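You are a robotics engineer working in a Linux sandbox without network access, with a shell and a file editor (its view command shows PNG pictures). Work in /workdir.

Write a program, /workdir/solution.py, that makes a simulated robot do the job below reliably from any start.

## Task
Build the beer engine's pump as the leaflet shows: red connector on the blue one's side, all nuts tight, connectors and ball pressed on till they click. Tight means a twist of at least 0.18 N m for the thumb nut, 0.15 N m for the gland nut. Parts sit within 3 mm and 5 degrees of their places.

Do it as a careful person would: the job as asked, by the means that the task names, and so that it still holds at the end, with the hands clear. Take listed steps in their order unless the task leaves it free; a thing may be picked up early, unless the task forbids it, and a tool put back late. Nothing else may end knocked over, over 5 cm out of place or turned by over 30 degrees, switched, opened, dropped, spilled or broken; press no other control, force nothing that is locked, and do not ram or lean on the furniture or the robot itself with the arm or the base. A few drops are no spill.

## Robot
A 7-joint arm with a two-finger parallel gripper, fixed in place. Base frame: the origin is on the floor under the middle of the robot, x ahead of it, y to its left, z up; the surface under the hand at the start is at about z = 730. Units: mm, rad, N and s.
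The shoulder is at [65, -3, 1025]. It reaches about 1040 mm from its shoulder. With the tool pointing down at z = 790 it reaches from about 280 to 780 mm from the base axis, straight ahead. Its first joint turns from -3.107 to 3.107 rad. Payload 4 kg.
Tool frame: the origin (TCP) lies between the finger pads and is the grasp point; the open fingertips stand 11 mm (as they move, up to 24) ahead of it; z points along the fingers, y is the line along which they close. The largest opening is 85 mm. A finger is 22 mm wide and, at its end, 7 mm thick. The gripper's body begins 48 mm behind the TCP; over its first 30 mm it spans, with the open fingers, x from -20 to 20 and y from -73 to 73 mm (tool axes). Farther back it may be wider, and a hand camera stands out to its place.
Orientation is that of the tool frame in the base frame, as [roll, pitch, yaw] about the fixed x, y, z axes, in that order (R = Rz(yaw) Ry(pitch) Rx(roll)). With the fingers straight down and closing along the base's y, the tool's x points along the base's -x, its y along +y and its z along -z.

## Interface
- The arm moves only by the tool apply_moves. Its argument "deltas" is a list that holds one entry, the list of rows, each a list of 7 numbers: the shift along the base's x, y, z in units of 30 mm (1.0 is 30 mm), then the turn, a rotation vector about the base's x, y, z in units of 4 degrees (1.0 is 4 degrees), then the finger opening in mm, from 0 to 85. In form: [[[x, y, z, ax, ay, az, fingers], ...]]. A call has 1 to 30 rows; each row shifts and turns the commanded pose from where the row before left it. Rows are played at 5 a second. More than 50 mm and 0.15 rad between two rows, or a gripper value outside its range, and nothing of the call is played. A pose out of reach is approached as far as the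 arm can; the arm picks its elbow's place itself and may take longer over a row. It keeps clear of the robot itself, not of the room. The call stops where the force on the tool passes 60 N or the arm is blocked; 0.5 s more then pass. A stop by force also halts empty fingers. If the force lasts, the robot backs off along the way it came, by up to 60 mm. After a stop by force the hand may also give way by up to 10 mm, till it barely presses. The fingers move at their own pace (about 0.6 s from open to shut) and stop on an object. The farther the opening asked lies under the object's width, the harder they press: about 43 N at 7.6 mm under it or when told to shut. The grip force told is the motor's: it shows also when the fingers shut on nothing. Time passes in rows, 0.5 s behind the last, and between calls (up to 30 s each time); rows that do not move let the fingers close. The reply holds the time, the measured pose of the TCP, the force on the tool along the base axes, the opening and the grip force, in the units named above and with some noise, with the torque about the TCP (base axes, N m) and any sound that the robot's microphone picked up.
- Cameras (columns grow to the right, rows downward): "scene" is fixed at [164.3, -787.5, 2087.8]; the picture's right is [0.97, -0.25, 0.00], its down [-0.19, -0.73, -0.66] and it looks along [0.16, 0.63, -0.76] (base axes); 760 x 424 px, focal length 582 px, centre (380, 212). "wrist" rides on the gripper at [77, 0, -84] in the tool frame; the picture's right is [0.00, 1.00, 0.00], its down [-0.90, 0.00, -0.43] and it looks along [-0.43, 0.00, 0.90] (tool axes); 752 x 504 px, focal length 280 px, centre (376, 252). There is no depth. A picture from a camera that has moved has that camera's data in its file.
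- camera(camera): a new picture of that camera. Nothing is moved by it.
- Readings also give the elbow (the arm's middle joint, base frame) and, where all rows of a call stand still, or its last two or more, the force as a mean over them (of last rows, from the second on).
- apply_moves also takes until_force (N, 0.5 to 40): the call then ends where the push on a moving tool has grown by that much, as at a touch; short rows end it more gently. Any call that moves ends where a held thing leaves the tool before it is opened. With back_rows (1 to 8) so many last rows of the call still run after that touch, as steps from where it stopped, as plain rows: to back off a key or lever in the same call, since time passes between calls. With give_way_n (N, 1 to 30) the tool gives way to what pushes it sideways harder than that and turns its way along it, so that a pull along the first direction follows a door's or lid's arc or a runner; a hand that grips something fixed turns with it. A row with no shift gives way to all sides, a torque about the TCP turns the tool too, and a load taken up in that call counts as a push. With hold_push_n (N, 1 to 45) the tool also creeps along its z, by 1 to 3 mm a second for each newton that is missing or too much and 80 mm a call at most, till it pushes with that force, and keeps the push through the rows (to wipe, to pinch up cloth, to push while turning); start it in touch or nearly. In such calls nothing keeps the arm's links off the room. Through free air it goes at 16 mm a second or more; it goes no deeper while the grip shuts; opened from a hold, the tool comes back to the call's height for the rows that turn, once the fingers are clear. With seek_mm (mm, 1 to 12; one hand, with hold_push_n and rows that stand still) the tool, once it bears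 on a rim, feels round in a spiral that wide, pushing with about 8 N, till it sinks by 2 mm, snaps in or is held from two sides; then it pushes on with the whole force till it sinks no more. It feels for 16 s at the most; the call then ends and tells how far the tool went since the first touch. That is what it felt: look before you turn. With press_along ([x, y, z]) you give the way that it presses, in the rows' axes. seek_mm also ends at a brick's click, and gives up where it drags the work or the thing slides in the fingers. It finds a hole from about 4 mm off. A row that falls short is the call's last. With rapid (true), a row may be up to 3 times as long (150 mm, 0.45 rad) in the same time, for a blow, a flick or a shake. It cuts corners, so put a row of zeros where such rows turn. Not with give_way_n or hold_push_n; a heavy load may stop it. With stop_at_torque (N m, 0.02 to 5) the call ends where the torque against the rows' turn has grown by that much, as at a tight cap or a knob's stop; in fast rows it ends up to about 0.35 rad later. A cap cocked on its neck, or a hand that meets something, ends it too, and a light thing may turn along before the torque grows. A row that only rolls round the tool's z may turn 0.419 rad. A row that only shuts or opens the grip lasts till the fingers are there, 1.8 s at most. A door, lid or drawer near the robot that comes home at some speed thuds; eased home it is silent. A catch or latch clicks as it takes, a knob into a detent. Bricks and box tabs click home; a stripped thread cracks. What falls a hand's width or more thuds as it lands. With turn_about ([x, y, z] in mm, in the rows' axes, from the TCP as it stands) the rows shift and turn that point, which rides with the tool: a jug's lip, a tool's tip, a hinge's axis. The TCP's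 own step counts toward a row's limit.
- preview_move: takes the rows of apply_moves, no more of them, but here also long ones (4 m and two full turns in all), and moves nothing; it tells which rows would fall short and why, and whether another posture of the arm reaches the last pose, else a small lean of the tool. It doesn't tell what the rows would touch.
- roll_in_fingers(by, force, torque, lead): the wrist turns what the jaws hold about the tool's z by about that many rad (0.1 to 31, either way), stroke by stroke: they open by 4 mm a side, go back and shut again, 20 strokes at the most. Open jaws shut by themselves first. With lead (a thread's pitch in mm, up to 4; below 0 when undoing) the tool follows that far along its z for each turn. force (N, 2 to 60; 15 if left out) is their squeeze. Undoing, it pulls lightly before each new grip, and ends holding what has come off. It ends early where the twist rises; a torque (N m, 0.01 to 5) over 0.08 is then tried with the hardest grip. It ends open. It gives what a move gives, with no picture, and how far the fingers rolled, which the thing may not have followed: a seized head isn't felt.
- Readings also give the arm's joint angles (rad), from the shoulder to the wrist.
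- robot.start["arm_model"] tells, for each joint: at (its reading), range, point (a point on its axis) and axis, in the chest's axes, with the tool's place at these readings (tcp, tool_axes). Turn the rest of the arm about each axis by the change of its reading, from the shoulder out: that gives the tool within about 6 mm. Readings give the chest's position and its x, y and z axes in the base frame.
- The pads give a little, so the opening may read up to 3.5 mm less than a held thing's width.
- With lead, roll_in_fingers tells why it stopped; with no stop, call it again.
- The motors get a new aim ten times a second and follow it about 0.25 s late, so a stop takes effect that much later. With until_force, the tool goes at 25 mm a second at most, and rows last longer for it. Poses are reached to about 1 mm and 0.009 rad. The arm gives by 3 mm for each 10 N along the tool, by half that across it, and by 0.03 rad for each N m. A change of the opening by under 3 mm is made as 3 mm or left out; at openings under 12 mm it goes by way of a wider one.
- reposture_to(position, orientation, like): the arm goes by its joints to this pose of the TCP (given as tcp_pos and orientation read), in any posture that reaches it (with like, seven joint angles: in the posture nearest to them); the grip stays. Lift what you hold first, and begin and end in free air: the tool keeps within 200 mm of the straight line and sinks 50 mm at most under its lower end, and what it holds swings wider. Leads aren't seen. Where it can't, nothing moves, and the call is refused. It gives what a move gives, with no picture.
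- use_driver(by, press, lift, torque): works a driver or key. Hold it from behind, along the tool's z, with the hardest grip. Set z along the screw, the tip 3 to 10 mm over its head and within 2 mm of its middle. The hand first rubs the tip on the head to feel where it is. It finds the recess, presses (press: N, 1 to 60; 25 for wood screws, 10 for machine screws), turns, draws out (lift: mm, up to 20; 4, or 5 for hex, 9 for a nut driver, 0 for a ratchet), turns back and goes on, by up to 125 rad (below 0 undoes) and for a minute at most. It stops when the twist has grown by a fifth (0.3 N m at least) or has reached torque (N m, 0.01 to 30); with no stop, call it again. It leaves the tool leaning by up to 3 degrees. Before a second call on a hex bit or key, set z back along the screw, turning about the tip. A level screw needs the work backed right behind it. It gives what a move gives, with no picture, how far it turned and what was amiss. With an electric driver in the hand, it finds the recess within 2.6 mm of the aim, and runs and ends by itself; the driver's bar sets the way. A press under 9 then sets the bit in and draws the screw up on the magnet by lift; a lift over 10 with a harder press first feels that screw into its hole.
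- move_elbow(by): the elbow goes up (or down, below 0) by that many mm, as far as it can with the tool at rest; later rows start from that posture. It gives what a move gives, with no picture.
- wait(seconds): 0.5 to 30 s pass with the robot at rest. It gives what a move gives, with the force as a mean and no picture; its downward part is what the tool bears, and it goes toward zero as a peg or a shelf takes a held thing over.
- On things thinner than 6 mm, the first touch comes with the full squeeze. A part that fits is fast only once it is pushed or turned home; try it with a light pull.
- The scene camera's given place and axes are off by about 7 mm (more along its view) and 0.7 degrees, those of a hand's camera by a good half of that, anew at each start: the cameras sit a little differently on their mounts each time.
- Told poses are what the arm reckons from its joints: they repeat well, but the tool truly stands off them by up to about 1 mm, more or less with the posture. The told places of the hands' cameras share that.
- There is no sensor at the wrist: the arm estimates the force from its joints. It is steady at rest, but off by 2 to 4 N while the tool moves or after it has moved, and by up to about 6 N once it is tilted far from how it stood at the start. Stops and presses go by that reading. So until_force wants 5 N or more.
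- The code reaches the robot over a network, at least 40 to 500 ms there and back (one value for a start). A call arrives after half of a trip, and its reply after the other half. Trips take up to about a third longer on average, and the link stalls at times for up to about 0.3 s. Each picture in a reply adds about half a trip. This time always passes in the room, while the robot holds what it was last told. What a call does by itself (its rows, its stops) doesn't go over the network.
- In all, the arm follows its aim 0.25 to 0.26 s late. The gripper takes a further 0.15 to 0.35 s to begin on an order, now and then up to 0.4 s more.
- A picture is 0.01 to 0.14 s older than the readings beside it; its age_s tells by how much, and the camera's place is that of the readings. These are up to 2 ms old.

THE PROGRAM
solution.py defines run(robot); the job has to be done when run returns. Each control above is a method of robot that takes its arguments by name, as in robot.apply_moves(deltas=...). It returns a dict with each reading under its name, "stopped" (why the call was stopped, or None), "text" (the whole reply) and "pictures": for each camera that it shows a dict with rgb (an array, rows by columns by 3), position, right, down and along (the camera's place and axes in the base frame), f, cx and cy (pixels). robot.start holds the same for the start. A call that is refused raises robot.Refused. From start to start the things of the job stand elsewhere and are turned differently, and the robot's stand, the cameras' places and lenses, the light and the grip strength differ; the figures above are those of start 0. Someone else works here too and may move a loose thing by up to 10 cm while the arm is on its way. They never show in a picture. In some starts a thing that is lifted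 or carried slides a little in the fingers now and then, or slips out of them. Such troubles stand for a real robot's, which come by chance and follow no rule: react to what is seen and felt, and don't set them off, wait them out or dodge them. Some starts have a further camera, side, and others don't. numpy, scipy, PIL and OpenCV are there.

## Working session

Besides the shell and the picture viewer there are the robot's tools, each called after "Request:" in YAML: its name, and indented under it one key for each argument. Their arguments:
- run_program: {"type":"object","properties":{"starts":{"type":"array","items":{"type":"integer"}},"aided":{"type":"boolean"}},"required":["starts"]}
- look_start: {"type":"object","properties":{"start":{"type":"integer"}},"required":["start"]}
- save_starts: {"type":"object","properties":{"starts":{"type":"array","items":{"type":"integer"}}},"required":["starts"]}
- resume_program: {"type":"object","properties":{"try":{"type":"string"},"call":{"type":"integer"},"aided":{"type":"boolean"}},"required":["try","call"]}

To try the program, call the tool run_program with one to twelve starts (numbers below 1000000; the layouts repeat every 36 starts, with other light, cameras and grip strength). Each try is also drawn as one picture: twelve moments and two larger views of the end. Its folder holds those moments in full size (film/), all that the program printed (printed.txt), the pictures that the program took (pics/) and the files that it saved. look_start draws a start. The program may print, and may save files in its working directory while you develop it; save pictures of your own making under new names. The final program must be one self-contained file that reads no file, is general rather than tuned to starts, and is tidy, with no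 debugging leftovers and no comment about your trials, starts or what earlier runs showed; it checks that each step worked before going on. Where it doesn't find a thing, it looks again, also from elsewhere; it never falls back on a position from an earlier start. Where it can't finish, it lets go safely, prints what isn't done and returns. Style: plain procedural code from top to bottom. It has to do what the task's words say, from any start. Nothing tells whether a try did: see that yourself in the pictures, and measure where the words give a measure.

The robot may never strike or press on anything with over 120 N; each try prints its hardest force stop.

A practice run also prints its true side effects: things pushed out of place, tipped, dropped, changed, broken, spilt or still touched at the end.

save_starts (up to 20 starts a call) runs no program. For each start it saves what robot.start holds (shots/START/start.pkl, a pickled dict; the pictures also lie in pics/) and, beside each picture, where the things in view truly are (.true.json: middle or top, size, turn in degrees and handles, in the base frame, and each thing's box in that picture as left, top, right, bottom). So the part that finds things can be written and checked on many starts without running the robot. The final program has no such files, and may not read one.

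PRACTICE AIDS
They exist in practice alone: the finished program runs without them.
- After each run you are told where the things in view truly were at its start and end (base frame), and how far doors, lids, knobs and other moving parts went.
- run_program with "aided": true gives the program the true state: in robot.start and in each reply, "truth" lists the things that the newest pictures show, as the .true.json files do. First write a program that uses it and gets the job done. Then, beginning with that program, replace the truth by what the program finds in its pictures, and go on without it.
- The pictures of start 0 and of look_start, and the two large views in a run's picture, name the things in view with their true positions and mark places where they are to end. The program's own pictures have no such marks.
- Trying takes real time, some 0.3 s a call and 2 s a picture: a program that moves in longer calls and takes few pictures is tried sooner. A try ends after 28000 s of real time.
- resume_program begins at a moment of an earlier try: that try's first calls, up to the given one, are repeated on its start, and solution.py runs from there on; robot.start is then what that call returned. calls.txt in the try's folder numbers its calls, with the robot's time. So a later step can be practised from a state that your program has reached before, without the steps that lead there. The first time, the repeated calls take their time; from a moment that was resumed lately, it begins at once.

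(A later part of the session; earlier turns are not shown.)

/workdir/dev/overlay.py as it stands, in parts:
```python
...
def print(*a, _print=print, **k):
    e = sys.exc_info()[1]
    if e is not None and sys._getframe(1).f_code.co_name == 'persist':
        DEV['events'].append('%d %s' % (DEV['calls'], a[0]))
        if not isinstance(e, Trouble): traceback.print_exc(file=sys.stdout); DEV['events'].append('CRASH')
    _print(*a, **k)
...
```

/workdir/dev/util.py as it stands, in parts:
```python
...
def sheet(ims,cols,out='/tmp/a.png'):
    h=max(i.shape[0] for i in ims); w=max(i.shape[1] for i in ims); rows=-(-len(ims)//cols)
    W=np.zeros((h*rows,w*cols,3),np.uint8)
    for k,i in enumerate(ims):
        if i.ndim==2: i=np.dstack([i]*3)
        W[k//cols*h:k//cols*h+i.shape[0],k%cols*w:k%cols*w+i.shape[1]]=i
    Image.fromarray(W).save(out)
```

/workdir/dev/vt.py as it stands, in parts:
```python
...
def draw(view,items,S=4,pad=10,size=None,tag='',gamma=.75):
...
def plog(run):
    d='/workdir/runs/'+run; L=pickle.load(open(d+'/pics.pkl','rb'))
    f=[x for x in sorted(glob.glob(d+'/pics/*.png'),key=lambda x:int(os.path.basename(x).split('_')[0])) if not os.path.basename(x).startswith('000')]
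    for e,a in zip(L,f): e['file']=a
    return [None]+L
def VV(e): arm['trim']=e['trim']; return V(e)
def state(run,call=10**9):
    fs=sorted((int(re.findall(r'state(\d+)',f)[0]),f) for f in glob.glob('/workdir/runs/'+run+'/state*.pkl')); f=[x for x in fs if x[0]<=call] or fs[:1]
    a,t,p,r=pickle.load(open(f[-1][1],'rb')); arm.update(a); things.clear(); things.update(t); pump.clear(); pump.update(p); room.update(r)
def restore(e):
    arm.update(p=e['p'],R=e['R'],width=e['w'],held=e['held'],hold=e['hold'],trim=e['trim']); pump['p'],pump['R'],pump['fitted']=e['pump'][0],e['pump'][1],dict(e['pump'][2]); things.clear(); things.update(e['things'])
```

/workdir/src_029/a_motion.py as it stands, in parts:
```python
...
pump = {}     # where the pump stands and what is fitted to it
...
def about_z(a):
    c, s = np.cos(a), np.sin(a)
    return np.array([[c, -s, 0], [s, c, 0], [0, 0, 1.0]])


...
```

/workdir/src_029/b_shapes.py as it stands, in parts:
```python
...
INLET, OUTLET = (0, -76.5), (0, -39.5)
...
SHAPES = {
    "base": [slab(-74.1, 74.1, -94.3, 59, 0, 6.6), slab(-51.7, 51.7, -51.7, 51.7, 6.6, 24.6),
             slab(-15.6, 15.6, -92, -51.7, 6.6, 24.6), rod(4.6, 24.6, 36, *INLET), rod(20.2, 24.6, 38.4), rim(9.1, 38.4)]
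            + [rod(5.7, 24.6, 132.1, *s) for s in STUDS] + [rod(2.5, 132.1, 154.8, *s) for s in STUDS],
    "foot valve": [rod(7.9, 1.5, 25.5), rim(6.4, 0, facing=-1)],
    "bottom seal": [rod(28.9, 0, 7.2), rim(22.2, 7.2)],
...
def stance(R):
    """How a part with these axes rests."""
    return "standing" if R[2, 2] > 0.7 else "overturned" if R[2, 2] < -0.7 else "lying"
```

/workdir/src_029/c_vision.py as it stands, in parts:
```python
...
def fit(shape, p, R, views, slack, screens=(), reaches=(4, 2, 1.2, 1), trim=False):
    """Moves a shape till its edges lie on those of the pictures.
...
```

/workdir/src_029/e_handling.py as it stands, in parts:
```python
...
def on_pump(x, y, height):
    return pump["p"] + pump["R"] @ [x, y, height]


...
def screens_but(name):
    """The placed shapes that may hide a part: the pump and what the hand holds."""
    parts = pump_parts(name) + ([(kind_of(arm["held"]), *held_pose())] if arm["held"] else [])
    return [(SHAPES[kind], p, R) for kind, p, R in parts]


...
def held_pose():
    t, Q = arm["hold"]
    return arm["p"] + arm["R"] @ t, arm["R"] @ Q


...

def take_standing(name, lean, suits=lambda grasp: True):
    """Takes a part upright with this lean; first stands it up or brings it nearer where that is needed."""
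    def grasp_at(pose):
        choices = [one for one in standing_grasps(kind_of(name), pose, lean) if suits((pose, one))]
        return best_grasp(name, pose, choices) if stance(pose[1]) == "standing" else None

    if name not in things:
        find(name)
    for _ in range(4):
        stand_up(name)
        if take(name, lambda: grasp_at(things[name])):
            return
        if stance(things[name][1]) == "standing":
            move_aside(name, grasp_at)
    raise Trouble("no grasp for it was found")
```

```bash
cd /workdir; awk '/== blue connector/{f=1} f' runs/029_start1012/out.txt | cut -c1-230 | sed 's/array//; s/take_standing/ts/' | head -120
```

```text
== blue connector 541
  542 1713s ts/stand_up/take_anyhow/take/look_from/travel   ('tcp', ([699. , 168.7, 878.7])) F [2.7 0.2 0.6] w 58.0 0.0 q [-0.09  0.08  1.36  0.2 ] [0.23 1.  ] 
  543 pic 123 ts/stand_up/take_anyhow/take/look_from/look
    > confirm blue connector True [690.03 185.5  739.29] [ 0.47 -0.88  0.  ] 0.91
  544 1715s ts/stand_up/take_anyhow/take/travel   ('tcp', ([698.5, 167.9, 785.1])) F [ 0.2 -0.6  2. ] w 58.0 0.1 q [-0.08  0.08  1.16  0.19] [0.23 1.09] 
  545 1716s ts/stand_up/take_anyhow/take/travel   ('tcp', ([699.1, 167.8, 783.1])) F [ 0.1 -0.5  0.7] w 58.0 0.2 q [-0.08  0.08  1.15  0.19] [0.23 1.09] 
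  546 pic 124 ts/stand_up/take_anyhow/take/look
    > confirm blue connector True [690.35 185.69 739.29] [ 0.47 -0.88  0.  ] 0.85
    > confirm blue connector True [690.29 185.66 739.29] [ 0.47 -0.88  0.  ] 0.86
  547 1719s ts/stand_up/take_anyhow/take  until_force=12 ('tcp', ([699.5, 167.9, 756.2])) F [-0.1 -0.6  2.1] w 58.0 0.0 q [-0.08  0.08  1.1   0.19] [0.23 1.13] 
  548 1720s ts/stand_up/take_anyhow/take   ('tcp', ([699.6, 168. , 753.4])) F [0.1 0.  2.3] w 58.0 0.1 q [-0.08  0.08  1.1   0.19] [0.23 1.13] 
  549 1722s ts/stand_up/take_anyhow/take/set_grip   ('tcp', ([699.6, 168.1, 753.7])) F [ 0.1 -0.2  2. ] w 40.0 41.1 q [-0.08  0.08  1.1   0.19] [0.23 1.13] 
  550 1723s ts/stand_up/take_anyhow/take/pause wait  ('tcp', ([699.6, 168.1, 753.7])) F [ 0.1 -0.2  2.2] w 40.0 41.1 q [-0.08  0.08  1.1   0.19] [0.23 1.13] 
  551 1725s ts/stand_up/take_anyhow/take   ('part', ([-288.19,  -23.27,   37.49])) F [0.1 0.8 0.3] w 40.0 40.7 q [-0.08  0.08  1.15  0.19] [0.23 1.09] 
  552 pic 125 ts/stand_up/take_anyhow/take/look
    > check_hold blue connector [0.25 0.31 0.  ] 0.95
  553 1729s ts/stand_up/set_down/travel   ('part', ([-240.63,   63.52,   53.73])) F [ 1.1 -0.6  1.3] w 40.0 40.8 q [ 0.26 -0.24  0.87 -1.08] [0.45 0.81] 
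  554 1730s ts/stand_up/set_down/travel   ('part', ([-240.67,   63.07,   29.55])) F [-0.3 -0.5  1. ] w 40.0 40.5 q [ 0.25 -0.26  0.81 -1.07] [0.44 0.85] 
  555 1731s ts/stand_up/set_down  until_force=8 ('part', ([-240.47,   63.68,   13.83])) F [-0.9 -0.9  1.9] w 40.0 40.8 q [ 0.24 -0.26  0.78 -1.06] [0.44 0.88] 
  556 1733s ts/stand_up/set_down  until_force=6 ('part', ([-240.63,   63.3 ,    9.03])) F [ 0.  -0.7  4.3] w 40.0 40.7 q [ 0.24 -0.26  0.78 -1.06] [0.44 0.89] 
  557 1734s ts/stand_up/set_down/let_go/set_grip   ('tcp', ([576.1, 160. , 752.3])) F [ 0.2 -0.1  2.5] w 57.6 0.1 q [ 0.24 -0.26  0.77 -1.06] [0.44 0.89] 
  558 1736s ts/stand_up/set_down/let_go/rise   ('tcp', ([575.7, 160. , 792.8])) F [1.6 0.6 1.5] w 57.6 0.0 q [ 0.26 -0.25  0.85 -1.07] [0.45 0.82] 
  559 1740s ts/stand_up/take/look_from/travel   ('tcp', ([484.3,  97.3, 974. ])) F [-0.4  0.9  2.3] w 36.4 0.0 q [ 0.09  1.26 -0.64 -0.64] [-0.1   0.17] 
  560 1742s ts/stand_up/take/look_from/travel   ('tcp', ([484.5,  97.4, 972.7])) F [-0.6  0.3  2.9] w 36.4 0.0 q [ 0.09  1.25 -0.64 -0.63] [-0.1   0.18] 
  561 pic 126 ts/stand_up/take/look_from/look
    > confirm blue connector True [591.68 170.12 739.3 ] [-0.83 -0.56  0.  ] 0.86
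  562 1744s ts/stand_up/take/travel   ('tcp', ([565.1, 152.1, 837.4])) F [0.  0.3 3.5] w 36.4 0.0 q [ 0.12  0.65 -0.87 -0.14] [0.13 0.72] 
  563 1746s ts/stand_up/take/travel   ('tcp', ([565.2, 152.5, 788.1])) F [-0.6  0.6  1.3] w 36.4 0.1 q [ 0.14  0.59 -1.01 -0.07] [0.15 0.88] 
  564 pic 127 ts/stand_up/take/look
    > confirm blue connector True [592.42 170.44 739.3 ] [-0.83 -0.56  0.  ] 0.84
    > confirm blue connector True [592.36 170.42 739.3 ] [-0.83 -0.56  0.  ] 0.83
  565 1748s ts/stand_up/take  until_force=12 ('tcp', ([565.6, 152.1, 757.6])) F [ 0.2 -0.2  3.2] w 36.4 0.1 q [ 0.14  0.56 -1.07 -0.03] [0.15 0.98] 
  566 1749s ts/stand_up/take   ('tcp', ([565.1, 152.2, 755.2])) F [-0.5 -0.9  2.2] w 36.4 0.1 q [ 0.14  0.55 -1.08 -0.03] [0.15 0.98] 
  567 1750s ts/stand_up/take/set_grip   ('tcp', ([565.1, 152.2, 754.9])) F [-0.4 -0.9  2.2] w 18.7 40.9 q [ 0.14  0.55 -1.08 -0.03] [0.15 0.98] 
  568 1752s ts/stand_up/take/pause wait  ('tcp', ([565.2, 152.2, 755. ])) F [-0.4 -0.8  2. ] w 18.7 41.0 q [ 0.14  0.55 -1.08 -0.03] [0.15 0.98] 
  569 1753s ts/stand_up/take   ('part', ([-241.  ,   63.93,   38.  ])) F [1.2 0.7 1.8] w 18.7 40.7 q [ 0.13  0.58 -1.01 -0.06] [0.14 0.89] 
  570 pic 128 ts/stand_up/take/look
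    > check_hold blue connector [-0.21 -0.06 -0.27] 0.75
  571 1759s ts/stand_up/set_down/travel   ('part', ([-239.56,   83.14,   20.42])) F [0.  1.8 1. ] w 18.7 40.9 q [-0.2  -0.2   1.74 -0.63] [0.02 1.31] 
  572 1761s ts/stand_up/set_down  until_force=8 ('part', ([-239.33,   82.81,    5.8 ])) F [0.8 1.1 1.9] w 18.7 40.8 q [-0.2  -0.2   1.72 -0.62] [0.02 1.33] 
  573 1762s ts/stand_up/set_down  until_force=6 ('part', ([-239.85,   82.53,    1.22])) F [-1.3  0.6  4.3] w 18.7 40.6 q [-0.2  -0.2   1.72 -0.62] [0.03 1.34] 
  574 1764s ts/stand_up/set_down/let_go/set_grip   ('tcp', ([589.6, 152.3, 761.6])) F [0.3 0.3 1.2] w 36.7 0.1 q [-0.2  -0.2   1.72 -0.62] [0.03 1.34] 
  575 1765s ts/stand_up/set_down/let_go/rise   ('tcp', ([589.7, 152.1, 802.3])) F [0.5 0.  0.7] w 36.7 0.0 q [-0.2  -0.2   1.77 -0.64] [0.02 1.28] 
  576 1768s ts/take/look_from/travel   ('tcp', ([593.7, 166.6, 897.3])) F [-1.  -0.8  1. ] w 36.7 0.0 q [-0.23  0.17  1.38 -0.06] [0.2  0.84] 
  577 pic 129 ts/take/look_from/look
    > confirm blue connector True [575.17 160.18 730.  ] [ 0. -0.  1.] 0.91
  578 1770s ts/take/travel   ('tcp', ([575. , 160.3, 813.6])) F [ 1.6 -0.2  1.5] w 36.7 0.0 q [-0.22  0.19  1.15 -0.08] [0.19 0.89] 
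  579 1771s ts/take/travel   ('tcp', ([575.4, 160.4, 810.8])) F [ 1.8 -0.6  2. ] w 36.7 0.0 q [-0.22  0.19  1.14 -0.08] [0.19 0.9 ] 
  580 pic 130 ts/take/look
    > confirm blue connector True [575.43 160.15 730.  ] [ 0. -0.  1.] 0.85
    > confirm blue connector True [575.32 160.13 730.  ] [ 0. -0.  1.] 0.87
  581 1774s ts/take  until_force=12 ('tcp', ([575.4, 160.7, 777.3])) F [ 1.8 -0.6  1.7] w 36.7 0.1 q [-0.21  0.2   1.07 -0.09] [0.2  0.95] 
  582 1775s ts/take/settle   ('tcp', ([576.3, 160.5, 776.6])) F [ 1.2 -0.8  1.9] w 36.7 0.1 q [-0.21  0.2   1.07 -0.09] [0.2  0.95] 
  583 1776s ts/take/settle   ('tcp', ([575.3, 160.6, 776.6])) F [ 1.2 -0.7  1.8] w 36.7 0.1 q [-0.21  0.2   1.07 -0.09] [0.2  0.95] 
  584 1777s ts/take/settle   ('tcp', ([574.9, 159.9, 776.4])) F [ 0.9 -0.5  1.4] w 36.7 0.2 q [-0.21  0.2   1.07 -0.09] [0.2  0.95] 
  585 1778s ts/take   ('tcp', ([575.3, 160. , 773.5])) F [ 1.  -0.8  1.8] w 36.7 0.0 q [-0.21  0.2   1.06 -0.09] [0.2  0.95] 
  586 1779s ts/take/set_grip   ('tcp', ([575.3, 160.1, 773.5])) F [ 1.2 -0.9  1.7] w 18.0 41.0 q [-0.21  0.2   1.06 -0.09] [0.2  0.95] 
  587 1780s ts/take/pause wait  ('tcp', ([575.4, 160.1, 773.5])) F [ 1.2 -0.8  1.7] w 18.0 40.1 q [-0.21  0.2   1.06 -0.09] [0.2  0.95] 
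  588 1782s ts/take   ('part', ([-239.15,   83.92,   28.4 ])) F [ 1.2 -0.8  0.8] w 18.0 40.9 q [-0.21  0.19  1.12 -0.08] [0.19 0.91] 
  589 pic 131 ts/take/look
    > check_hold blue connector [-0.2   0.17  0.03] 0.86
  590 1787s bring/travel   ('part', ([ -1.61, -47.81, 178.6 ])) F [ 0.1 -0.4  0.5] w 18.0 40.4 q [-0.24  0.2   1.87 -0.12] [0.69 1.12] 
  591 1789s bring/travel   ('part', ([  0.35, -76.2 ,  63.1 ])) F [ 1.6 -0.1  1.3] w 18.0 41.0 q [-0.23  0.2   1.69 -0.12] [0.69 1.27] 
  592 pic 132 bring/look
    > check_hold blue connector [-0.16 -0.43  0.02] 0.45
    > refit_pump 0.48 [496.89 400.69 730.  ] 0.75
    > sight blue connector [ -0.31 -76.27] 0.86
  593 1791s feel_in/hold_at  until_force=10 ('part', ([  0.11, -76.01,  41.  ])) F [0.5 0.  1.1] w 18.0 41.0 q [-0.23  0.2   1.63 -0.12] [0.69 1.28] 
  594 1793s feel_in/lower  until_force=8 ('part', ([ -0.26, -76.27,  27.8 ])) F [ 1.1 -1.   4.7] w 18.0 41.2 q [-0.22  0.2   1.6  -0.12] [0.69 1.29] 
  595 1795s press  hold_push_n=18 ('part', ([ -0.15, -76.24,  27.8 ])) F [-2.6 -4.1 18. ] w 18.0 40.8 q [-0.22  0.2   1.6  -0.12] [0.69 1.29] 
  596 1797s press  hold_push_n=25 ('part', ([ -0.11, -76.52,  27.5 ])) F [-4.1 -5.7 24.4] w 18.0 40.7 q [-0.22  0.2   1.6  -0.12] [0.69 1.29] 
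  597 1798s press   ('part', ([  0.06, -75.93,  27.3 ])) F [-2.4 -4.9 17.7] w 18.0 40.8 q [-0.22  0.2   1.6  -0.12] [0.69 1.29] 
  598 1800s let_go/set_grip   ('tcp', ([557.4, 447.8, 800. ])) F [ 1.1 -0.4  3. ] w 31.1 0.1 q [-0.22  0.2   1.61 -0.12] [0.69 1.3 ] 
  599 1801s let_go/rise   ('tcp', ([557.8, 447.7, 814.8])) F [1.7 0.9 1.3] w 31.1 0.0 q [-0.22  0.19  1.65 -0.12] [0.69 1.29] 
  600 1804s seen_in_place/inspect/look_from/travel   ('tcp', ([481.1, 403.4, 926.4])) F [1.3 0.4 0.5] w 59.9 0.0 q [-0.1   0.07  1.25 -0.96] [0.71 0.75] 
  601 1806s seen_in_place/inspect/look_from/travel   ('tcp', ([482.1, 403.8, 942. ])) F [0.1 1.6 0.5] w 59.9 0.1 q [-0.1   0.07  1.28 -0.97] [0.71 0.73] 
  602 pic 133 seen_in_place/inspect/look_from/look
  603 1810s seen_in_place/inspect/look_from/travel   ('tcp', ([499.1, 385.2, 941.1])) F [ 1.2 -1.2  1. ] w 59.9 0.0 q [-0.53  0.38  1.33  0.68] [0.48 0.79] 
  604 pic 134 seen_in_place/inspect/look_from/look
    > refit_pump 0.09 [496.91 400.92 730.  ] 0.92
    > seen_in_place blue connector False [ -0.31 -76.27  26.  ] [0.43, 0.38] 0.18 []
  605 1812s seen_in_place/inspect/look_from/travel   ('tcp', ([495.7, 385.9, 941.9])) F [ 1.3 -0.9 -0.5] w 59.9 0.1 q [-0.49  0.35  1.33  0.54] [0.5  0.78] 
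  606 pic 135 seen_in_place/inspect/look_from/look
  607 1816s seen_in_place/inspect/look_from/travel   ('tcp', ([512.9, 397.6, 941.3])) F [-0.4 -1.6  1.2] w 59.9 0.0 q [-0.78  0.59  1.43  1.89] [0.41 0.9 ] 
  608 1818s seen_in_place/inspect/look_from/travel move_elbow  ('tcp', ([512.5, 397.8, 941.8])) F [ 0.8 -0.8  1.4] w 59.9 0.1 q [-0.3   0.22  1.35  2.09] [0.59 0.81] 
  609 pic 136 seen_in_place/inspect/look_from/look
  610 1823s seen_in_place/inspect/look_from/travel   ('tcp', ([482.1, 400.9, 941.8])) F [1.4 0.  1.2] w 59.9 0.1 q [ 0.36 -0.24  1.31 -0.61] [0.93 0.74] 
  611 pic 137 seen_in_place/inspect/look_from/look
  612 1827s seen_in_place/inspect/look_from/travel   ('tcp', ([495.2, 416.2, 941.4])) F [ 1.   1.2 -0.8] w 59.9 0.0 q [ 0.68 -0.49  1.41 -1.93] [1.06 0.83] 
  613 pic 138 seen_in_place/inspect/look_from/look
    > refit_pump 0.3 [496.84 400.79 730.  ] 0.88
    > seen_in_place blue connector False [ -0.31 -76.27  26.  ] [0.36, 0.39] 0.18 []
blue connector: it does not show in its place
  614 1829s free_hand/rise   ('tcp', ([495.1, 416.2, 971.8])) F [1.  0.7 0.6] w 59.9 0.1 q [ 0.68 -0.48  1.48 -1.95] [1.04 0.81] 
  615 1831s find/look_round/look_from/travel   ('tcp', ([486.1, 420.3, 966.6])) F [ 0.5 -1.1  1.6] w 85.1 0.0 q [ 0.65 -0.38  1.49 -1.62] [1.08 0.83] 
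  616 pic 139 find/look_round/look_from/look
  617 1834s find/look_round/look_from/travel   ('tcp', ([475. , 397.1, 966.7])) F [1.  0.9 0.5] w 85.1 0.0 q [ 0.38 -0.19  1.24 -0.49] [0.99 0.65] 
  618 pic 140 find/look_round/look_from/look
  619 1837s find/look_round/look_from/travel   ('tcp', ([493. , 379.5, 966.6])) F [0.8 0.9 1.7] w 85.1 0.0 q [ 0.03 -0.07  1.22  0.68] [0.71 0.64] 
  620 pic 141 find/look_round/look_from/look
  621 1840s find/look_round/look_from/travel   ('tcp', ([516.1, 388.4, 966.2])) F [0.  0.5 1.8] w 85.1 0.1 q [-0.24  0.08  1.43  1.8 ] [0.56 0.79] 
  622 pic 142 find/look_round/look_from/look
    > search blue connector [578.56 390.99 745.89] [0.77 0.64 0.  ] 0.92
  623 1848s find/look_round/look_from/travel   ('tcp', ([543.7, 431.1, 966.6])) F [ 0.4 -0.3  1.2] w 85.1 0.0 q [ 0.59 -0.23  1.44 -1.19] [1.04 0.89] 
  624 pic 143 find/look_round/look_from/look
  625 1851s find/look_round/look_from/travel   ('tcp', ([546. , 367.8, 966.7])) F [-0.4  0.6  2.8] w 85.1 0.1 q [ 0.23 -0.17  1.01  0.12] [0.78 0.61] 
  626 pic 144 find/look_round/look_from/look
  627 1854s find/look_round/look_from/travel   ('tcp', ([606.5, 348.1, 877.5])) F [0.8 0.6 0.8] w 85.1 0.0 q [-0.17 -0.1   1.2   1.4 ] [0.39 0.93] 
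  628 1855s find/look_round/look_from/travel   ('tcp', ([606.9, 347.6, 857.3])) F [-0.1 -0.9  1.7] w 85.1 0.1 q [-0.17 -0.09  1.15  1.4 ] [0.38 0.95] 
  629 pic 145 find/look_round/look_from/look
    > search blue connector [578.52 390.99 745.89] [0.78 0.63 0.  ] 0.93
== blue connector 629
blue connector: the hand cannot get at it
  630 1858s free_hand/rise   ('tcp', ([606.8, 348. , 886.8])) F [ 1.3 -0.3  1.2] w 85.1 0.1 q [-0.18 -0.09  1.22  1.39] [0.39 0.92] 
== blue connector 630
blue connector: the hand cannot get at it
  631 1860s free_hand/rise   ('tcp', ([606.5, 347.9, 916.7])) F [ 0.1  1.1 -0.1] w 85.1 0.0 q [-0.18 -0.09  1.29  1.37] [0.39 0.9 ] 
== blue connector 631
blue connector: the hand cannot get at it
  632 1862s free_hand/rise   ('tcp', ([605.7, 347.5, 946.5])) F [0.5 0.6 1.1] w 85.1 0.1 q [-0.18 -0.09  1.36  1.36] [0.39 0.88] 
```

```bash
cd /workdir; awk '/== red connector/{f=1} f' runs/029_start1019/out.txt | cut -c1-200 | sed 's/array//; s/take_standing/ts/; s/ q \[.*\] \[[^]]*\]//' | head -110
```

```text
== red connector 577
  578 1975s ts/stand_up/take_anyhow/take/look_from/travel   ('tcp', ([601.4, 154.3, 878.2])) F [-0.4  2.  -1.4] w 56.8 0.0 
  579 pic 130 ts/stand_up/take_anyhow/take/look_from/look
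    > confirm red connector True [618.66 142.37 739.29] [-0.82  0.57  0.  ] 0.92
  580 1976s ts/stand_up/take_anyhow/take/travel   ('tcp', ([601.5, 153.7, 785.7])) F [ 0.1  2.3 -2.3] w 56.8 0.0 
  581 1977s ts/stand_up/take_anyhow/take/travel   ('tcp', ([601.5, 154.1, 783.4])) F [ 0.5  1.  -1.8] w 56.8 0.0 
  582 pic 131 ts/stand_up/take_anyhow/take/look
    > search red connector [507.58 191.67 739.29] [ 0.87 -0.49  0.  ] 0.89
    > confirm red connector False [507.58 191.67 739.29] [ 0.87 -0.49  0.  ] 0.52
  583 1980s ts/stand_up/take_anyhow/take/look_from/travel   ('tcp', ([524.1, 182.5, 878.2])) F [ 1.2  0.7 -2.5] w 56.8 0.1 
  584 pic 132 ts/stand_up/take_anyhow/take/look_from/look
    > confirm red connector True [506.45 191.33 739.29] [ 0.88 -0.48  0.  ] 0.78
  585 1981s ts/stand_up/take_anyhow/take/travel   ('tcp', ([522.6, 181.7, 784.7])) F [ 0.5 -0.4 -0.9] w 56.8 0.0 
  586 1982s ts/stand_up/take_anyhow/take/travel   ('tcp', ([522.9, 181.7, 783.1])) F [ 0.9 -0.7 -0.4] w 56.8 0.1 
  587 pic 133 ts/stand_up/take_anyhow/take/look
    > confirm red connector True [506.65 191.94 739.29] [ 0.87 -0.49  0.  ] 0.75
    > confirm red connector True [506.57 191.73 739.29] [ 0.88 -0.48  0.  ] 0.75
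  588 1984s ts/stand_up/take_anyhow/take  until_force=12 ('tcp', ([523.2, 182.3, 755.8])) F [-0.6  2.  -0.5] w 56.8 0.0 
  589 1985s ts/stand_up/take_anyhow/take/settle   ('tcp', ([524.3, 182.5, 756.8])) F [ 0.3  0.9 -2.5] w 56.8 0.1 
  590 1986s ts/stand_up/take_anyhow/take   ('tcp', ([524.1, 182.3, 753.7])) F [-0.3  1.7 -2.5] w 56.8 0.0 
  591 1988s ts/stand_up/take_anyhow/take/set_grip   ('tcp', ([523.6, 182.4, 754.1])) F [ 0.2  0.8 -1.1] w 40.0 28.5 
  592 1989s ts/stand_up/take_anyhow/take/pause wait  ('tcp', ([523.6, 182.4, 754.1])) F [ 0.2  0.7 -1.2] w 40.0 28.6 
  593 1990s ts/stand_up/take_anyhow/take   ('part', ([266.33, -46.84,  37.09])) F [-0.6  1.5 -1.1] w 40.0 28.8 
  594 pic 134 ts/stand_up/take_anyhow/take/look
    > check_hold red connector [0.46 0.09 0.  ] 0.51
  595 1995s ts/stand_up/set_down/travel   ('part', ([281.27,  25.26,  28.52])) F [ 1.   1.6 -2.8] w 40.0 29.2 
  596 1996s ts/stand_up/set_down  until_force=8 ('part', ([281.36,  24.91,  13.92])) F [ 0.7  0.4 -1.5] w 40.0 28.6 
  597 1998s ts/stand_up/set_down  until_force=6 ('part', ([281.91,  25.08,   9.12])) F [-0.6  0.9  0.5] w 40.0 28.5 
  598 1999s ts/stand_up/set_down/let_go/set_grip   ('tcp', ([554. , 216.3, 752.6])) F [ 0.3  0.5 -1.9] w 57.6 0.1 
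  599 2000s ts/stand_up/set_down/let_go/rise   ('tcp', ([553.5, 215.9, 792.8])) F [ 0.9  0.7 -2.7] w 57.6 0.0 
  600 2005s ts/stand_up/take/look_from/travel   ('tcp', ([470.2, 143.4, 972.2])) F [-2.3  2.4 -0.6] w 36.3 0.1 
  601 2006s ts/stand_up/take/look_from/travel   ('tcp', ([470.3, 143.6, 971. ])) F [-2.   3.5 -0.6] w 36.3 0.0 
  602 pic 135 ts/stand_up/take/look_from/look
    > confirm red connector True [569.04 229.54 739.3 ] [-0.74 -0.67  0.  ] 0.55
  603 2008s ts/stand_up/take/travel   ('tcp', ([543.9, 209. , 836.1])) F [-2.9  2.2 -0.4] w 36.3 0.1 
  604 2009s ts/stand_up/take/travel   ('tcp', ([543.8, 208.9, 786.2])) F [-1.7  3.2 -1.4] w 36.3 0.0 
  605 pic 136 ts/stand_up/take/look
    > confirm red connector True [569.13 229.57 739.3 ] [-0.76 -0.65  0.  ] 0.56
    > confirm red connector True [569.22 229.56 739.3 ] [-0.76 -0.65  0.  ] 0.55
  606 2012s ts/stand_up/take  until_force=12 ('tcp', ([543.3, 208.6, 756. ])) F [-1.9  1.  -1.7] w 36.3 0.0 
  607 2012s ts/stand_up/take/settle   ('tcp', ([544.7, 209. , 758.2])) F [-2.3  2.4 -0.7] w 36.3 0.2 
  608 2013s ts/stand_up/take/settle   ('tcp', ([544.9, 208.7, 758.2])) F [-2.2  2.4 -0.6] w 36.3 0.0 
  609 2014s ts/stand_up/take/settle   ('tcp', ([543.4, 207.2, 756.9])) F [-2.2  3.4 -1.2] w 36.3 0.0 
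  610 2015s ts/stand_up/take   ('tcp', ([544.7, 207.7, 754.5])) F [-1.8  3.1 -1.5] w 36.3 0.1 
  611 2016s ts/stand_up/take/set_grip   ('tcp', ([544.6, 207.7, 754.4])) F [-1.8  3.  -1.4] w 18.7 29.0 
  612 2017s ts/stand_up/take/pause wait  ('tcp', ([544.6, 207.7, 754.4])) F [-1.7  3.  -1.5] w 18.7 28.4 
  613 2019s ts/stand_up/take   ('part', ([281.11,  24.77,  37.5 ])) F [-1.7  2.9 -1.6] w 18.7 28.5 
  614 pic 137 ts/stand_up/take/look
    > check_hold red connector [-0.22  0.18 -0.27] 0.38
  615 2024s ts/stand_up/set_down/travel   ('part', ([279.99,   5.03,  18.22])) F [ 1.6  0.3 -2.6] w 18.7 29.3 
  616 2026s ts/stand_up/set_down  until_force=8 ('part', ([279.99,   4.89,   3.12])) F [ 1.6 -1.1 -2.1] w 18.7 28.5 
  617 2028s ts/stand_up/set_down  until_force=6 ('part', ([279.99,   5.03,   0.62])) F [ 1.  -1.2 -0.4] w 18.7 29.1 stopped in row 5: the force 
  618 2029s ts/stand_up/set_down/let_go/set_grip   ('tcp', ([568.2, 211.5, 763.1])) F [ 1.  -1.3 -0.8] w 36.7 0.1 
  619 2030s ts/stand_up/set_down/let_go/rise   ('tcp', ([568.4, 211.5, 802.9])) F [ 1.6 -1.3 -1.5] w 36.7 0.0 
  620 2033s ts/take/look_from/travel   ('tcp', ([554.8, 216.4, 897.4])) F [ 0.5  0.  -2. ] w 36.7 0.0 
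  621 pic 138 ts/take/look_from/look
    > confirm red connector True [554.42 216.4  730.  ] [-0.  0.  1.] 0.66
  622 2035s ts/take/travel   ('tcp', ([554.5, 216.4, 812.1])) F [ 0.1  0.9 -2. ] w 36.7 0.0 
  623 2036s ts/take/travel   ('tcp', ([554.4, 216.4, 810.3])) F [ 0.3  0.1 -2. ] w 36.7 0.0 
  624 pic 139 ts/take/look
    > confirm red connector True [554.74 216.53 730.  ] [-0.  0.  1.] 0.66
    > confirm red connector True [554.7  216.51 730.  ] [-0.  0.  1.] 0.66
  625 2038s ts/take  until_force=12 ('tcp', ([554.3, 216.2, 775. ])) F [ 0.4 -0.1 -2.6] w 36.7 0.1 
  626 2039s ts/take/settle   ('tcp', ([555.1, 216.8, 775.1])) F [ 1.4  0.3 -2.4] w 36.7 0.1 
  627 2040s ts/take   ('tcp', ([554.9, 216.9, 772.3])) F [ 1.   0.8 -1.8] w 36.7 0.0 
  628 2041s ts/take/set_grip   ('tcp', ([554.8, 216.9, 772.3])) F [ 1.1  0.8 -1.9] w 18.7 28.6 
  629 2042s ts/take/pause wait  ('tcp', ([554.8, 216.9, 772.3])) F [ 1.1  0.8 -1.9] w 18.7 28.8 
  630 2045s ts/take   ('part', ([279.95,   5.31,  27.3 ])) F [ 0.9  0.4 -1.6] w 18.7 29.3 
  631 pic 140 ts/take/look
    > check_hold red connector [-0.03  0.13 -0.  ] 0.54
  632 2050s bring/travel   ('part', ([  0.58, -38.69, 190.2 ])) F [ 0.4  0.9 -1.9] w 18.7 28.8 
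  633 2051s bring/travel   ('part', ([ -0.03, -39.35, 180.9 ])) F [ 0.8 -0.5 -1.8] w 18.7 28.4 
  634 pic 141 bring/look
    > check_hold red connector [0.53 0.06 0.  ] 0.58
    > refit_pump None [360.91 419.6  730.  ] 0.0
  635 2054s bring/inspect/look_from/travel   ('part', ([ -9.89, -12.86, 229.9 ])) F [ 1.   1.7 -3. ] w 18.7 28.6 
  636 pic 142 bring/inspect/look_from/look
  637 2058s bring/inspect/look_from/travel   ('part', ([ 14.42,  -6.82, 230.5 ])) F [ 0.2  1.6 -2. ] w 18.7 28.9 
  638 pic 143 bring/inspect/look_from/look
    > refit_pump 0.21 [360.89 419.77 730.  ] 0.96
  639 2061s bring/travel   ('part', ([ -0.1 , -38.84, 190.6 ])) F [ 1.3  0.7 -2.1] w 18.7 29.0 
  640 2062s bring/travel   ('part', ([ -0.14, -39.64, 180.7 ])) F [ 0.5  1.2 -1.9] w 18.7 28.5 
  641 pic 144 bring/look
    > check_hold red connector [-0.14  0.48 -0.  ] 0.57
    > refit_pump None [360.89 419.77 730.  ] 0.0
  642 2065s bring/inspect/look_from/travel   ('part', ([-10.45, -12.16, 228.6 ])) F [ 0.6  1.1 -2.6] w 18.7 28.7 
  643 pic 145 bring/inspect/look_from/look
  644 2069s bring/inspect/look_from/travel   ('part', ([ 14.21,  -6.8 , 229.1 ])) F [ 0.4 -0.1 -2.1] w 18.7 28.6 
  645 pic 146 bring/inspect/look_from/look
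    > refit_pump 0.23 [360.88 419.55 730.  ] 0.95
  646 2072s bring/travel   ('part', ([ -0.28, -39.51, 189.4 ])) F [ 1.2  0.5 -1. ] w 18.7 29.1 
  647 2074s bring/travel   ('part', ([ -0.64, -39.45, 181.5 ])) F [-0.2  0.6 -2.2] w 18.7 28.9 
  648 pic 147 bring/look
    > check_hold red connector [-0.05  0.03 -0.  ] 0.52
    > refit_pump None [360.88 419.55 730.  ] 0.0
  649 2076s bring/inspect/look_from/travel   ('part', ([-10.46, -12.93, 230.  ])) F [-0.2  1.1 -1.9] w 18.7 29.5 
  650 pic 148 bring/inspect/look_from/look
  651 2080s bring/inspect/look_from/travel   ('part', ([ 14.01,  -7.3 , 229.6 ])) F [ 0.8  0.7 -2.4] w 18.7 29.2 
  652 pic 149 bring/inspect/look_from/look
    > refit_pump 0.48 [361.25 419.8  730.  ] 0.96
    > sight red connector [  0.8  -39.39] 0.92
  653 2084s feel_in/hold_at  until_force=10 ('part', ([  0.3 , -40.42, 158.8 ])) F [ 0.6 -0.4 -1.7] w 18.7 28.7 
  654 2085s feel_in/hold_at/settle   ('part', ([  1.03, -39.46, 159.4 ])) F [ 0.6 -0.8 -2.1] w 18.7 28.5 
  655 2087s feel_in/lower  until_force=8 ('part', ([  0.44, -38.78, 156.6 ])) F [ 0.6  1.  -1.4] w 18.7 28.4 stopped in row 4: the force on the tool change
  656 2088s feel_in   ('part', ([  0.38, -39.  , 160.4 ])) F [ 0.   1.4 -2.4] w 18.7 28.5 
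  657 pic 150 feel_in/look
    > check_hold red connector [-0.32  0.4  -0.  ] 0.5
  658 2089s feel_in/hold_at  until_force=10 ('part', ([  0.45, -39.06, 159.2 ])) F [-0.1  1.6 -2.5] w 18.7 28.5 
  659 2090s feel_in/lower  until_force=8 ('part', ([  0.45, -39.06, 156.4 ])) F [-0.4  1.3 -1.4] w 18.7 28.8 stopped in row 4: the force on the tool change
  660 2091s feel_in   ('part', ([  0.52, -39.13, 160.3 ])) F [ 1.1  1.1 -1.2] w 18.7 28.7 
```

```bash
cd /workdir/dev; cat > t41.py <<'E'
from vt import *
ims=[]
run='029_start1012'; L=plog(run); state(run,600); n='blue connector'
for i in (128,131,132):
    e=L[i]; restore(e); v=VV(e); ims.append(draw(v,[(SHAPES[n],*held_pose())],size=380,pad=50,tag=str(i)))
for i in (133,134):
    e=L[i]; restore(e); v=VV(e); ims.append(draw(v,[(SHAPES[n],on_pump(*INLET,26),pump['R'])],size=380,pad=60,tag=str(i)))
run='029_start1019'; L=plog(run); state(run,600); n='red connector'
for i in (130,131,132,133,135,136):
    e=L[i]; restore(e); v=VV(e); ims.append(draw(v,[(SHAPES[n],*(L[i+1]['things'][n]))],size=380,pad=20,tag=str(i)))
for i in (137,140,141):
    e=L[i]; restore(e); v=VV(e); ims.append(draw(v,[(SHAPES[n],*held_pose())],size=380,pad=50,tag=str(i)))
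sheet(ims,5)
E
python3 t41.py
```

```text
(no output)
```

View /tmp/a.png

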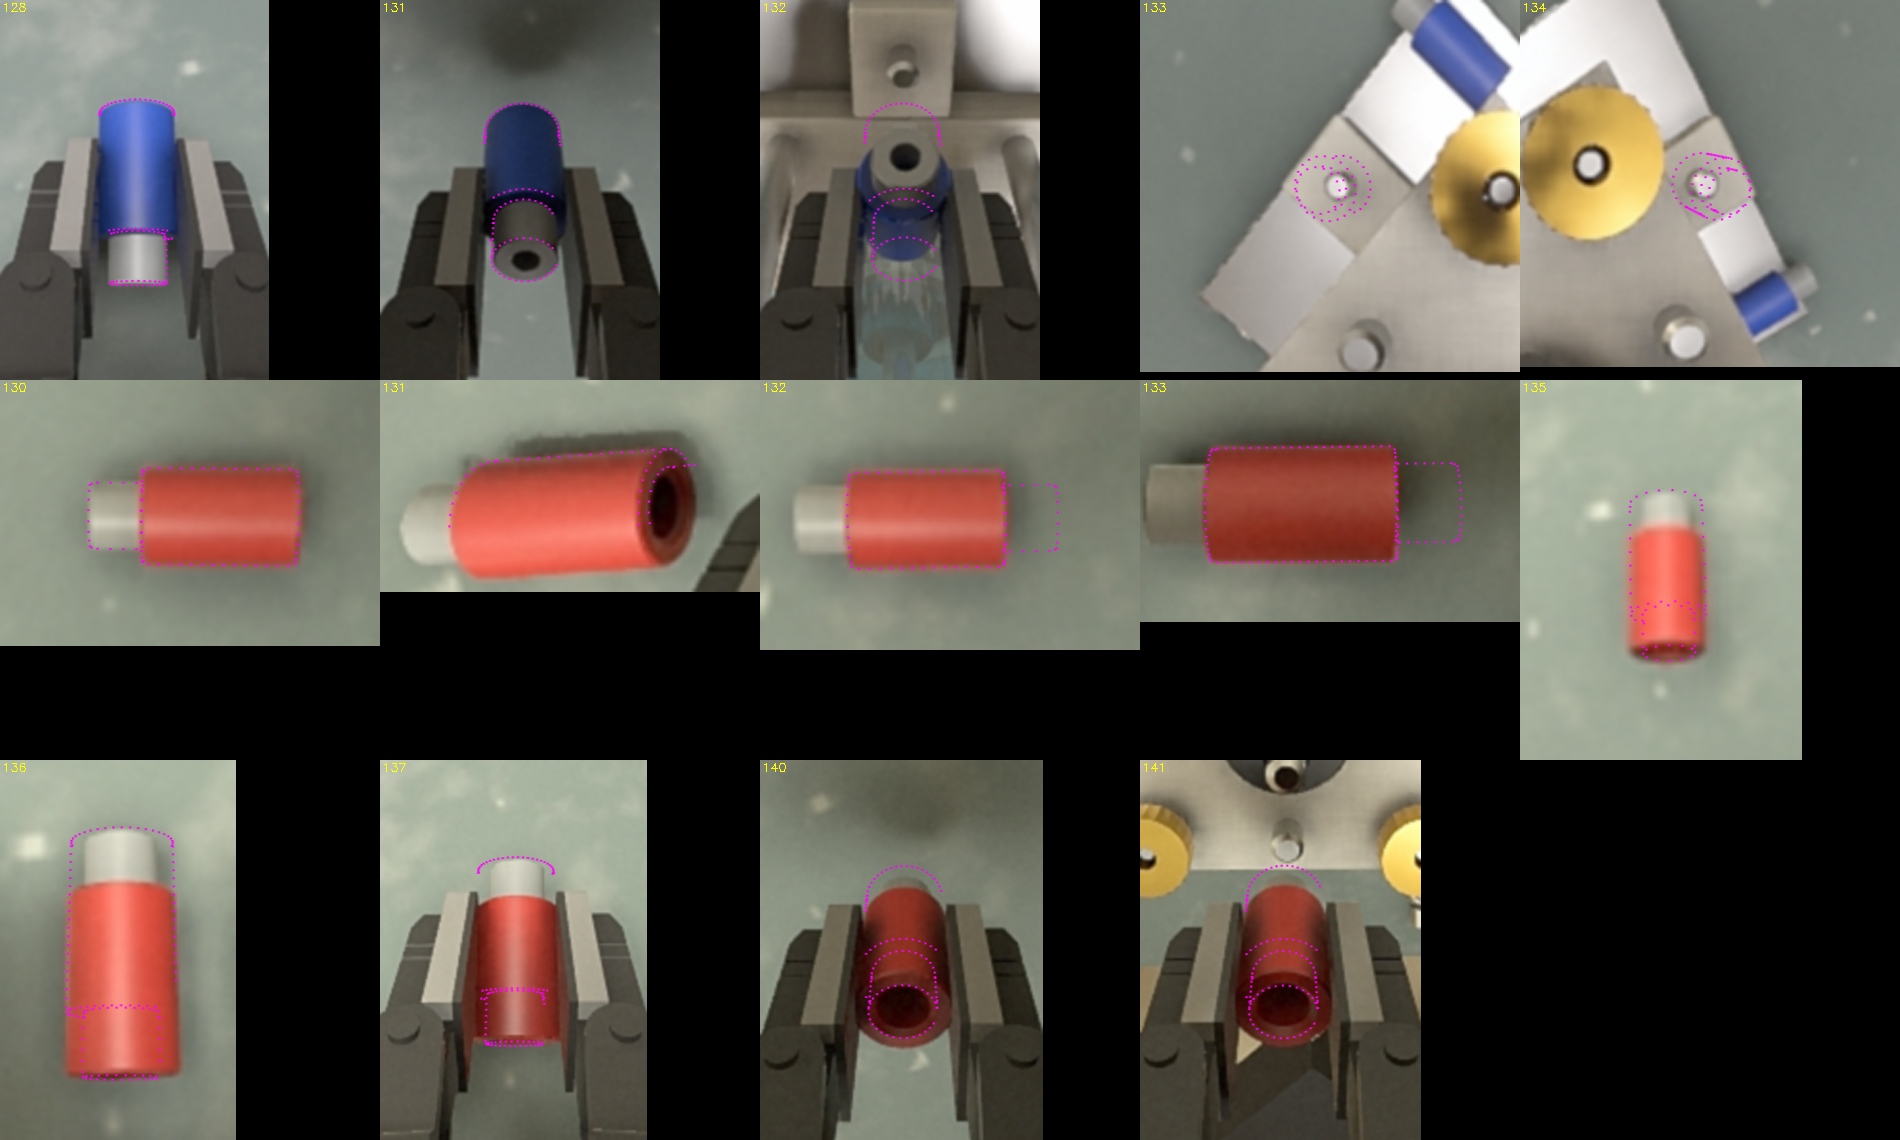

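```bash
cd /workdir/dev; cat > t42.py <<'E'
from vt import *
for run in sys.argv[1:]:
    L=plog(run); state(run,10**9); out=[]
    for i,e in enumerate(L[1:-1],1):
        n=e['tag'].split(':')[0]
        if 'connector' in n and not e['held'] and e['tag'].endswith(('take/look_from/look','take/look')) and n in L[i+1]['things'] and stance(L[i+1]['things'][n][1])=='lying':
            restore(e); v=VV(e); p,R=L[i+1]['things'][n]
            a=fit(SHAPES[n],p,R,[v],[4,4,0,0,0,.1],screens_but(n))[2]; b=fit(SHAPES[n],p+R[:,2]*29.5,about_z(np.pi)@R,[v],[4,4,0,0,0,.1],screens_but(n))[2]
            out.append('%s%.2f/%.2f'%(n[0],a,b))
    print(run,*out[:14],flush=True)
E
export OMP_NUM_THREADS=1; cd ../runs; R1=$(ls -d 029_start100* 028_start1* 028_start2*); R2=$(ls -d 029_start101*); cd ../dev; (python3 t42.py $R1 > /tmp/p0 2>&1 & python3 t42.py $R2 > /tmp/p1 2>&1; wait); cat /tmp/p0 /tmp/p1
```

```text
028_start184
028_start187 b0.83/0.66 b0.90/0.73 r0.67/0.63 r0.69/0.63 r0.57/0.55 r0.92/0.76 r0.86/0.73
028_start191 b0.87/0.68 b0.87/0.72 r0.90/0.77 r0.85/0.75 r0.81/0.70 r0.81/0.66
028_start192 b0.90/0.79 b0.91/0.76 r0.88/0.69 r0.89/0.75
028_start199 b0.88/0.70 b0.87/0.73 r0.88/0.74 r0.79/0.68 r0.79/0.67 r0.81/0.63
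028_start207 b0.76/0.60 b0.86/0.66 r0.79/0.71 r0.76/0.69 r0.75/0.60 r0.82/0.66
029_start1008 b0.83/0.76 b0.74/0.65 r0.80/0.69 r0.74/0.67 r0.66/0.54 r0.75/0.58
029_start1009 b0.89/0.74 b0.86/0.72 r0.91/0.76 r0.87/0.74
029_start1010 b0.87/0.74 b0.85/0.67 b0.84/0.70 b0.87/0.70 r0.88/0.75 r0.86/0.71
029_start1011 b0.81/0.72 b0.85/0.72 b0.80/0.64 b0.84/0.66 r0.92/0.76 r0.86/0.75
029_start1012 b0.91/0.78 b0.85/0.74 b0.86/0.72 b0.84/0.68
029_start1013 b0.89/0.76 b0.86/0.76 r0.84/0.68 r0.88/0.77
029_start1014 b0.88/0.70 b0.84/0.69 b0.80/0.67 b0.78/0.67 r0.86/0.73 r0.81/0.71 r0.78/0.64 r0.84/0.67
029_start1015 b0.89/0.69 b0.83/0.73 r0.89/0.73 r0.85/0.74
029_start1016 b0.90/0.74 b0.81/0.74 b0.80/0.67 b0.79/0.65 r0.88/0.73 r0.85/0.70
029_start1017 b0.81/0.68 b0.81/0.69 b0.86/0.68 b0.86/0.69 r0.81/0.73 r0.79/0.71 r0.72/0.60 r0.85/0.69
029_start1018 b0.89/0.70 b0.88/0.76 r0.88/0.76 r0.84/0.72
029_start1019 b0.88/0.68 b0.84/0.74 r0.92/0.77 r0.88/0.88 r0.78/0.92 r0.75/0.90 r0.57/0.42 r0.57/0.47 r0.00/0.00 r0.00/0.00
```

```bash
cd /workdir; python3 - <<'E'
import glob,re,collections
D=collections.defaultdict(list)
for f in sorted(glob.glob('runs/02[689]_start*/out.txt')):
    last=None;first={}
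    for l in open(f):
        m=re.match(r'  (\d+) pic (\d+) (\S+)',l)
        if m: last=m
        m=re.match(r'    > check_hold (.*?) \[.*\] (\S+)',l)
        if m and last:
            n=m[1]; s=float(m[2])
            if last[3].endswith('take/look'): first[n]=s
            elif n in first: D[n.rstrip(' 1234')].append((round(s/max(first[n],.01),2),s,f[5:-8].replace('_start','/'),last[2],last[3][-12:]))
for k,v in D.items(): print(k,len(v),sorted(v)[:5])
E
```

```text
foot valve 59 [(0.9, 0.83, '028/192', '21', 'bring/look'), (0.94, 0.85, '026/190', '21', 'bring/look'), (0.96, 0.91, '029/1013', '33', 'bring/look'), (0.98, 0.79, '028/187', '32', 'bring/look'), (0.98, 0.86, '026/194', '22', 'bring/look')]
bottom seal 58 [(0.83, 0.74, '029/1015', '48', 'bring/look'), (0.84, 0.66, '028/199', '28', 'bring/look'), (0.87, 0.61, '029/1008', '28', 'bring/look'), (0.87, 0.7, '026/185', '35', 'bring/look'), (0.89, 0.72, '026/184', '36', 'bring/look')]
barrel 54 [(0.72, 0.53, '029/1013', '47', 'bring/look'), (0.74, 0.49, '026/194', '35', 'bring/look'), (0.8, 0.59, '029/1010', '47', 'bring/look'), (0.82, 0.58, '028/187', '49', 'bring/look'), (0.83, 0.6, '029/1015', '55', 'bring/look')]
piston 45 [(0.65, 0.58, '026/199', '57', 'feel_in/look'), (0.65, 0.58, '026/199', '58', 'feel_in/look'), (0.67, 0.58, '026/199', '46', 'feel_in/look'), (0.67, 0.6, '026/199', '60', 'feel_in/look'), (0.67, 0.6, '026/199', '62', 'feel_in/look')]
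flap valve 42 [(0.86, 0.51, '026/214', '50', 'bring/look'), (0.9, 0.56, '029/1018', '48', 'bring/look'), (0.91, 0.58, '029/1013', '69', 'bring/look'), (0.94, 0.51, '029/1017', '48', 'bring/look'), (0.94, 0.58, '029/1009', '48', 'bring/look')]
top seal 54 [(0.88, 0.68, '029/1014', '54', 'bring/look'), (0.89, 0.71, '026/192', '61', 'bring/look'), (0.9, 0.69, '029/1014', '55', 'bring/look'), (0.9, 0.73, '029/1009', '55', 'bring/look'), (0.9, 0.75, '026/187', '59', 'bring/look')]
top block 85 [(0.31, 0.25, '026/185', '76', 'bring/look'), (0.39, 0.34, '026/184', '76', 'feel_in/look'), (0.39, 0.34, '026/184', '77', 'feel_in/look'), (0.39, 0.34, '026/184', '78', 'feel_in/look'), (0.39, 0.34, '026/184', '80', 'feel_in/look')]
thumb nut 133 [(0.73, 0.69, '026/185', '99', 'bring/look'), (0.76, 0.71, '029/1008', '86', 'bring/look'), (0.82, 0.77, '026/187', '145', 'bring/look'), (0.83, 0.73, '029/1008', '74', 'bring/look'), (0.84, 0.8, '028/184', '201', 'feel_in/look')]
gland seal 32 [(0.86, 0.5, '029/1008', '99', 'bring/look'), (0.88, 0.64, '029/1019', '108', 'bring/look'), (0.89, 0.56, '029/1010', '113', 'bring/look'), (0.89, 0.66, '028/191', '107', 'bring/look'), (0.9, 0.69, '026/190', '108', 'bring/look')]
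gland nut 23 [(0.81, 0.62, '026/187', '167', 'bring/look'), (0.89, 0.64, '029/1008', '105', 'bring/look'), (0.93, 0.71, '029/1012', '119', 'bring/look'), (0.94, 0.68, '029/1014', '118', 'bring/look'), (0.95, 0.75, '029/1016', '139', 'bring/look')]
blue connector 24 [(0.52, 0.45, '029/1012', '132', 'bring/look'), (0.95, 0.71, '029/1008', '115', 'bring/look'), (0.95, 0.79, '028/187', '144', 'bring/look'), (0.95, 0.8, '026/187', '178', 'feel_in/look'), (0.96, 0.78, '029/1010', '132', 'bring/look')]
red connector 70 [(0.59, 0.48, '029/1016', '177', 'bring/look'), (0.73, 0.61, '028/199', '148', 'bring/look'), (0.82, 0.69, '028/199', '145', 'bring/look'), (0.83, 0.43, '029/1019', '192', 'feel_in/look'), (0.85, 0.44, '029/1019', '174', 'feel_in/look')]
ball 19 [(0.88, 0.69, '026/185', '168', 'bring/look'), (0.92, 0.73, '028/191', '159', 'bring/look'), (0.94, 0.73, '029/1017', '149', 'bring/look'), (0.96, 0.77, '029/1010', '158', 'bring/look'), (0.99, 0.76, '028/207', '162', 'bring/look')]
```

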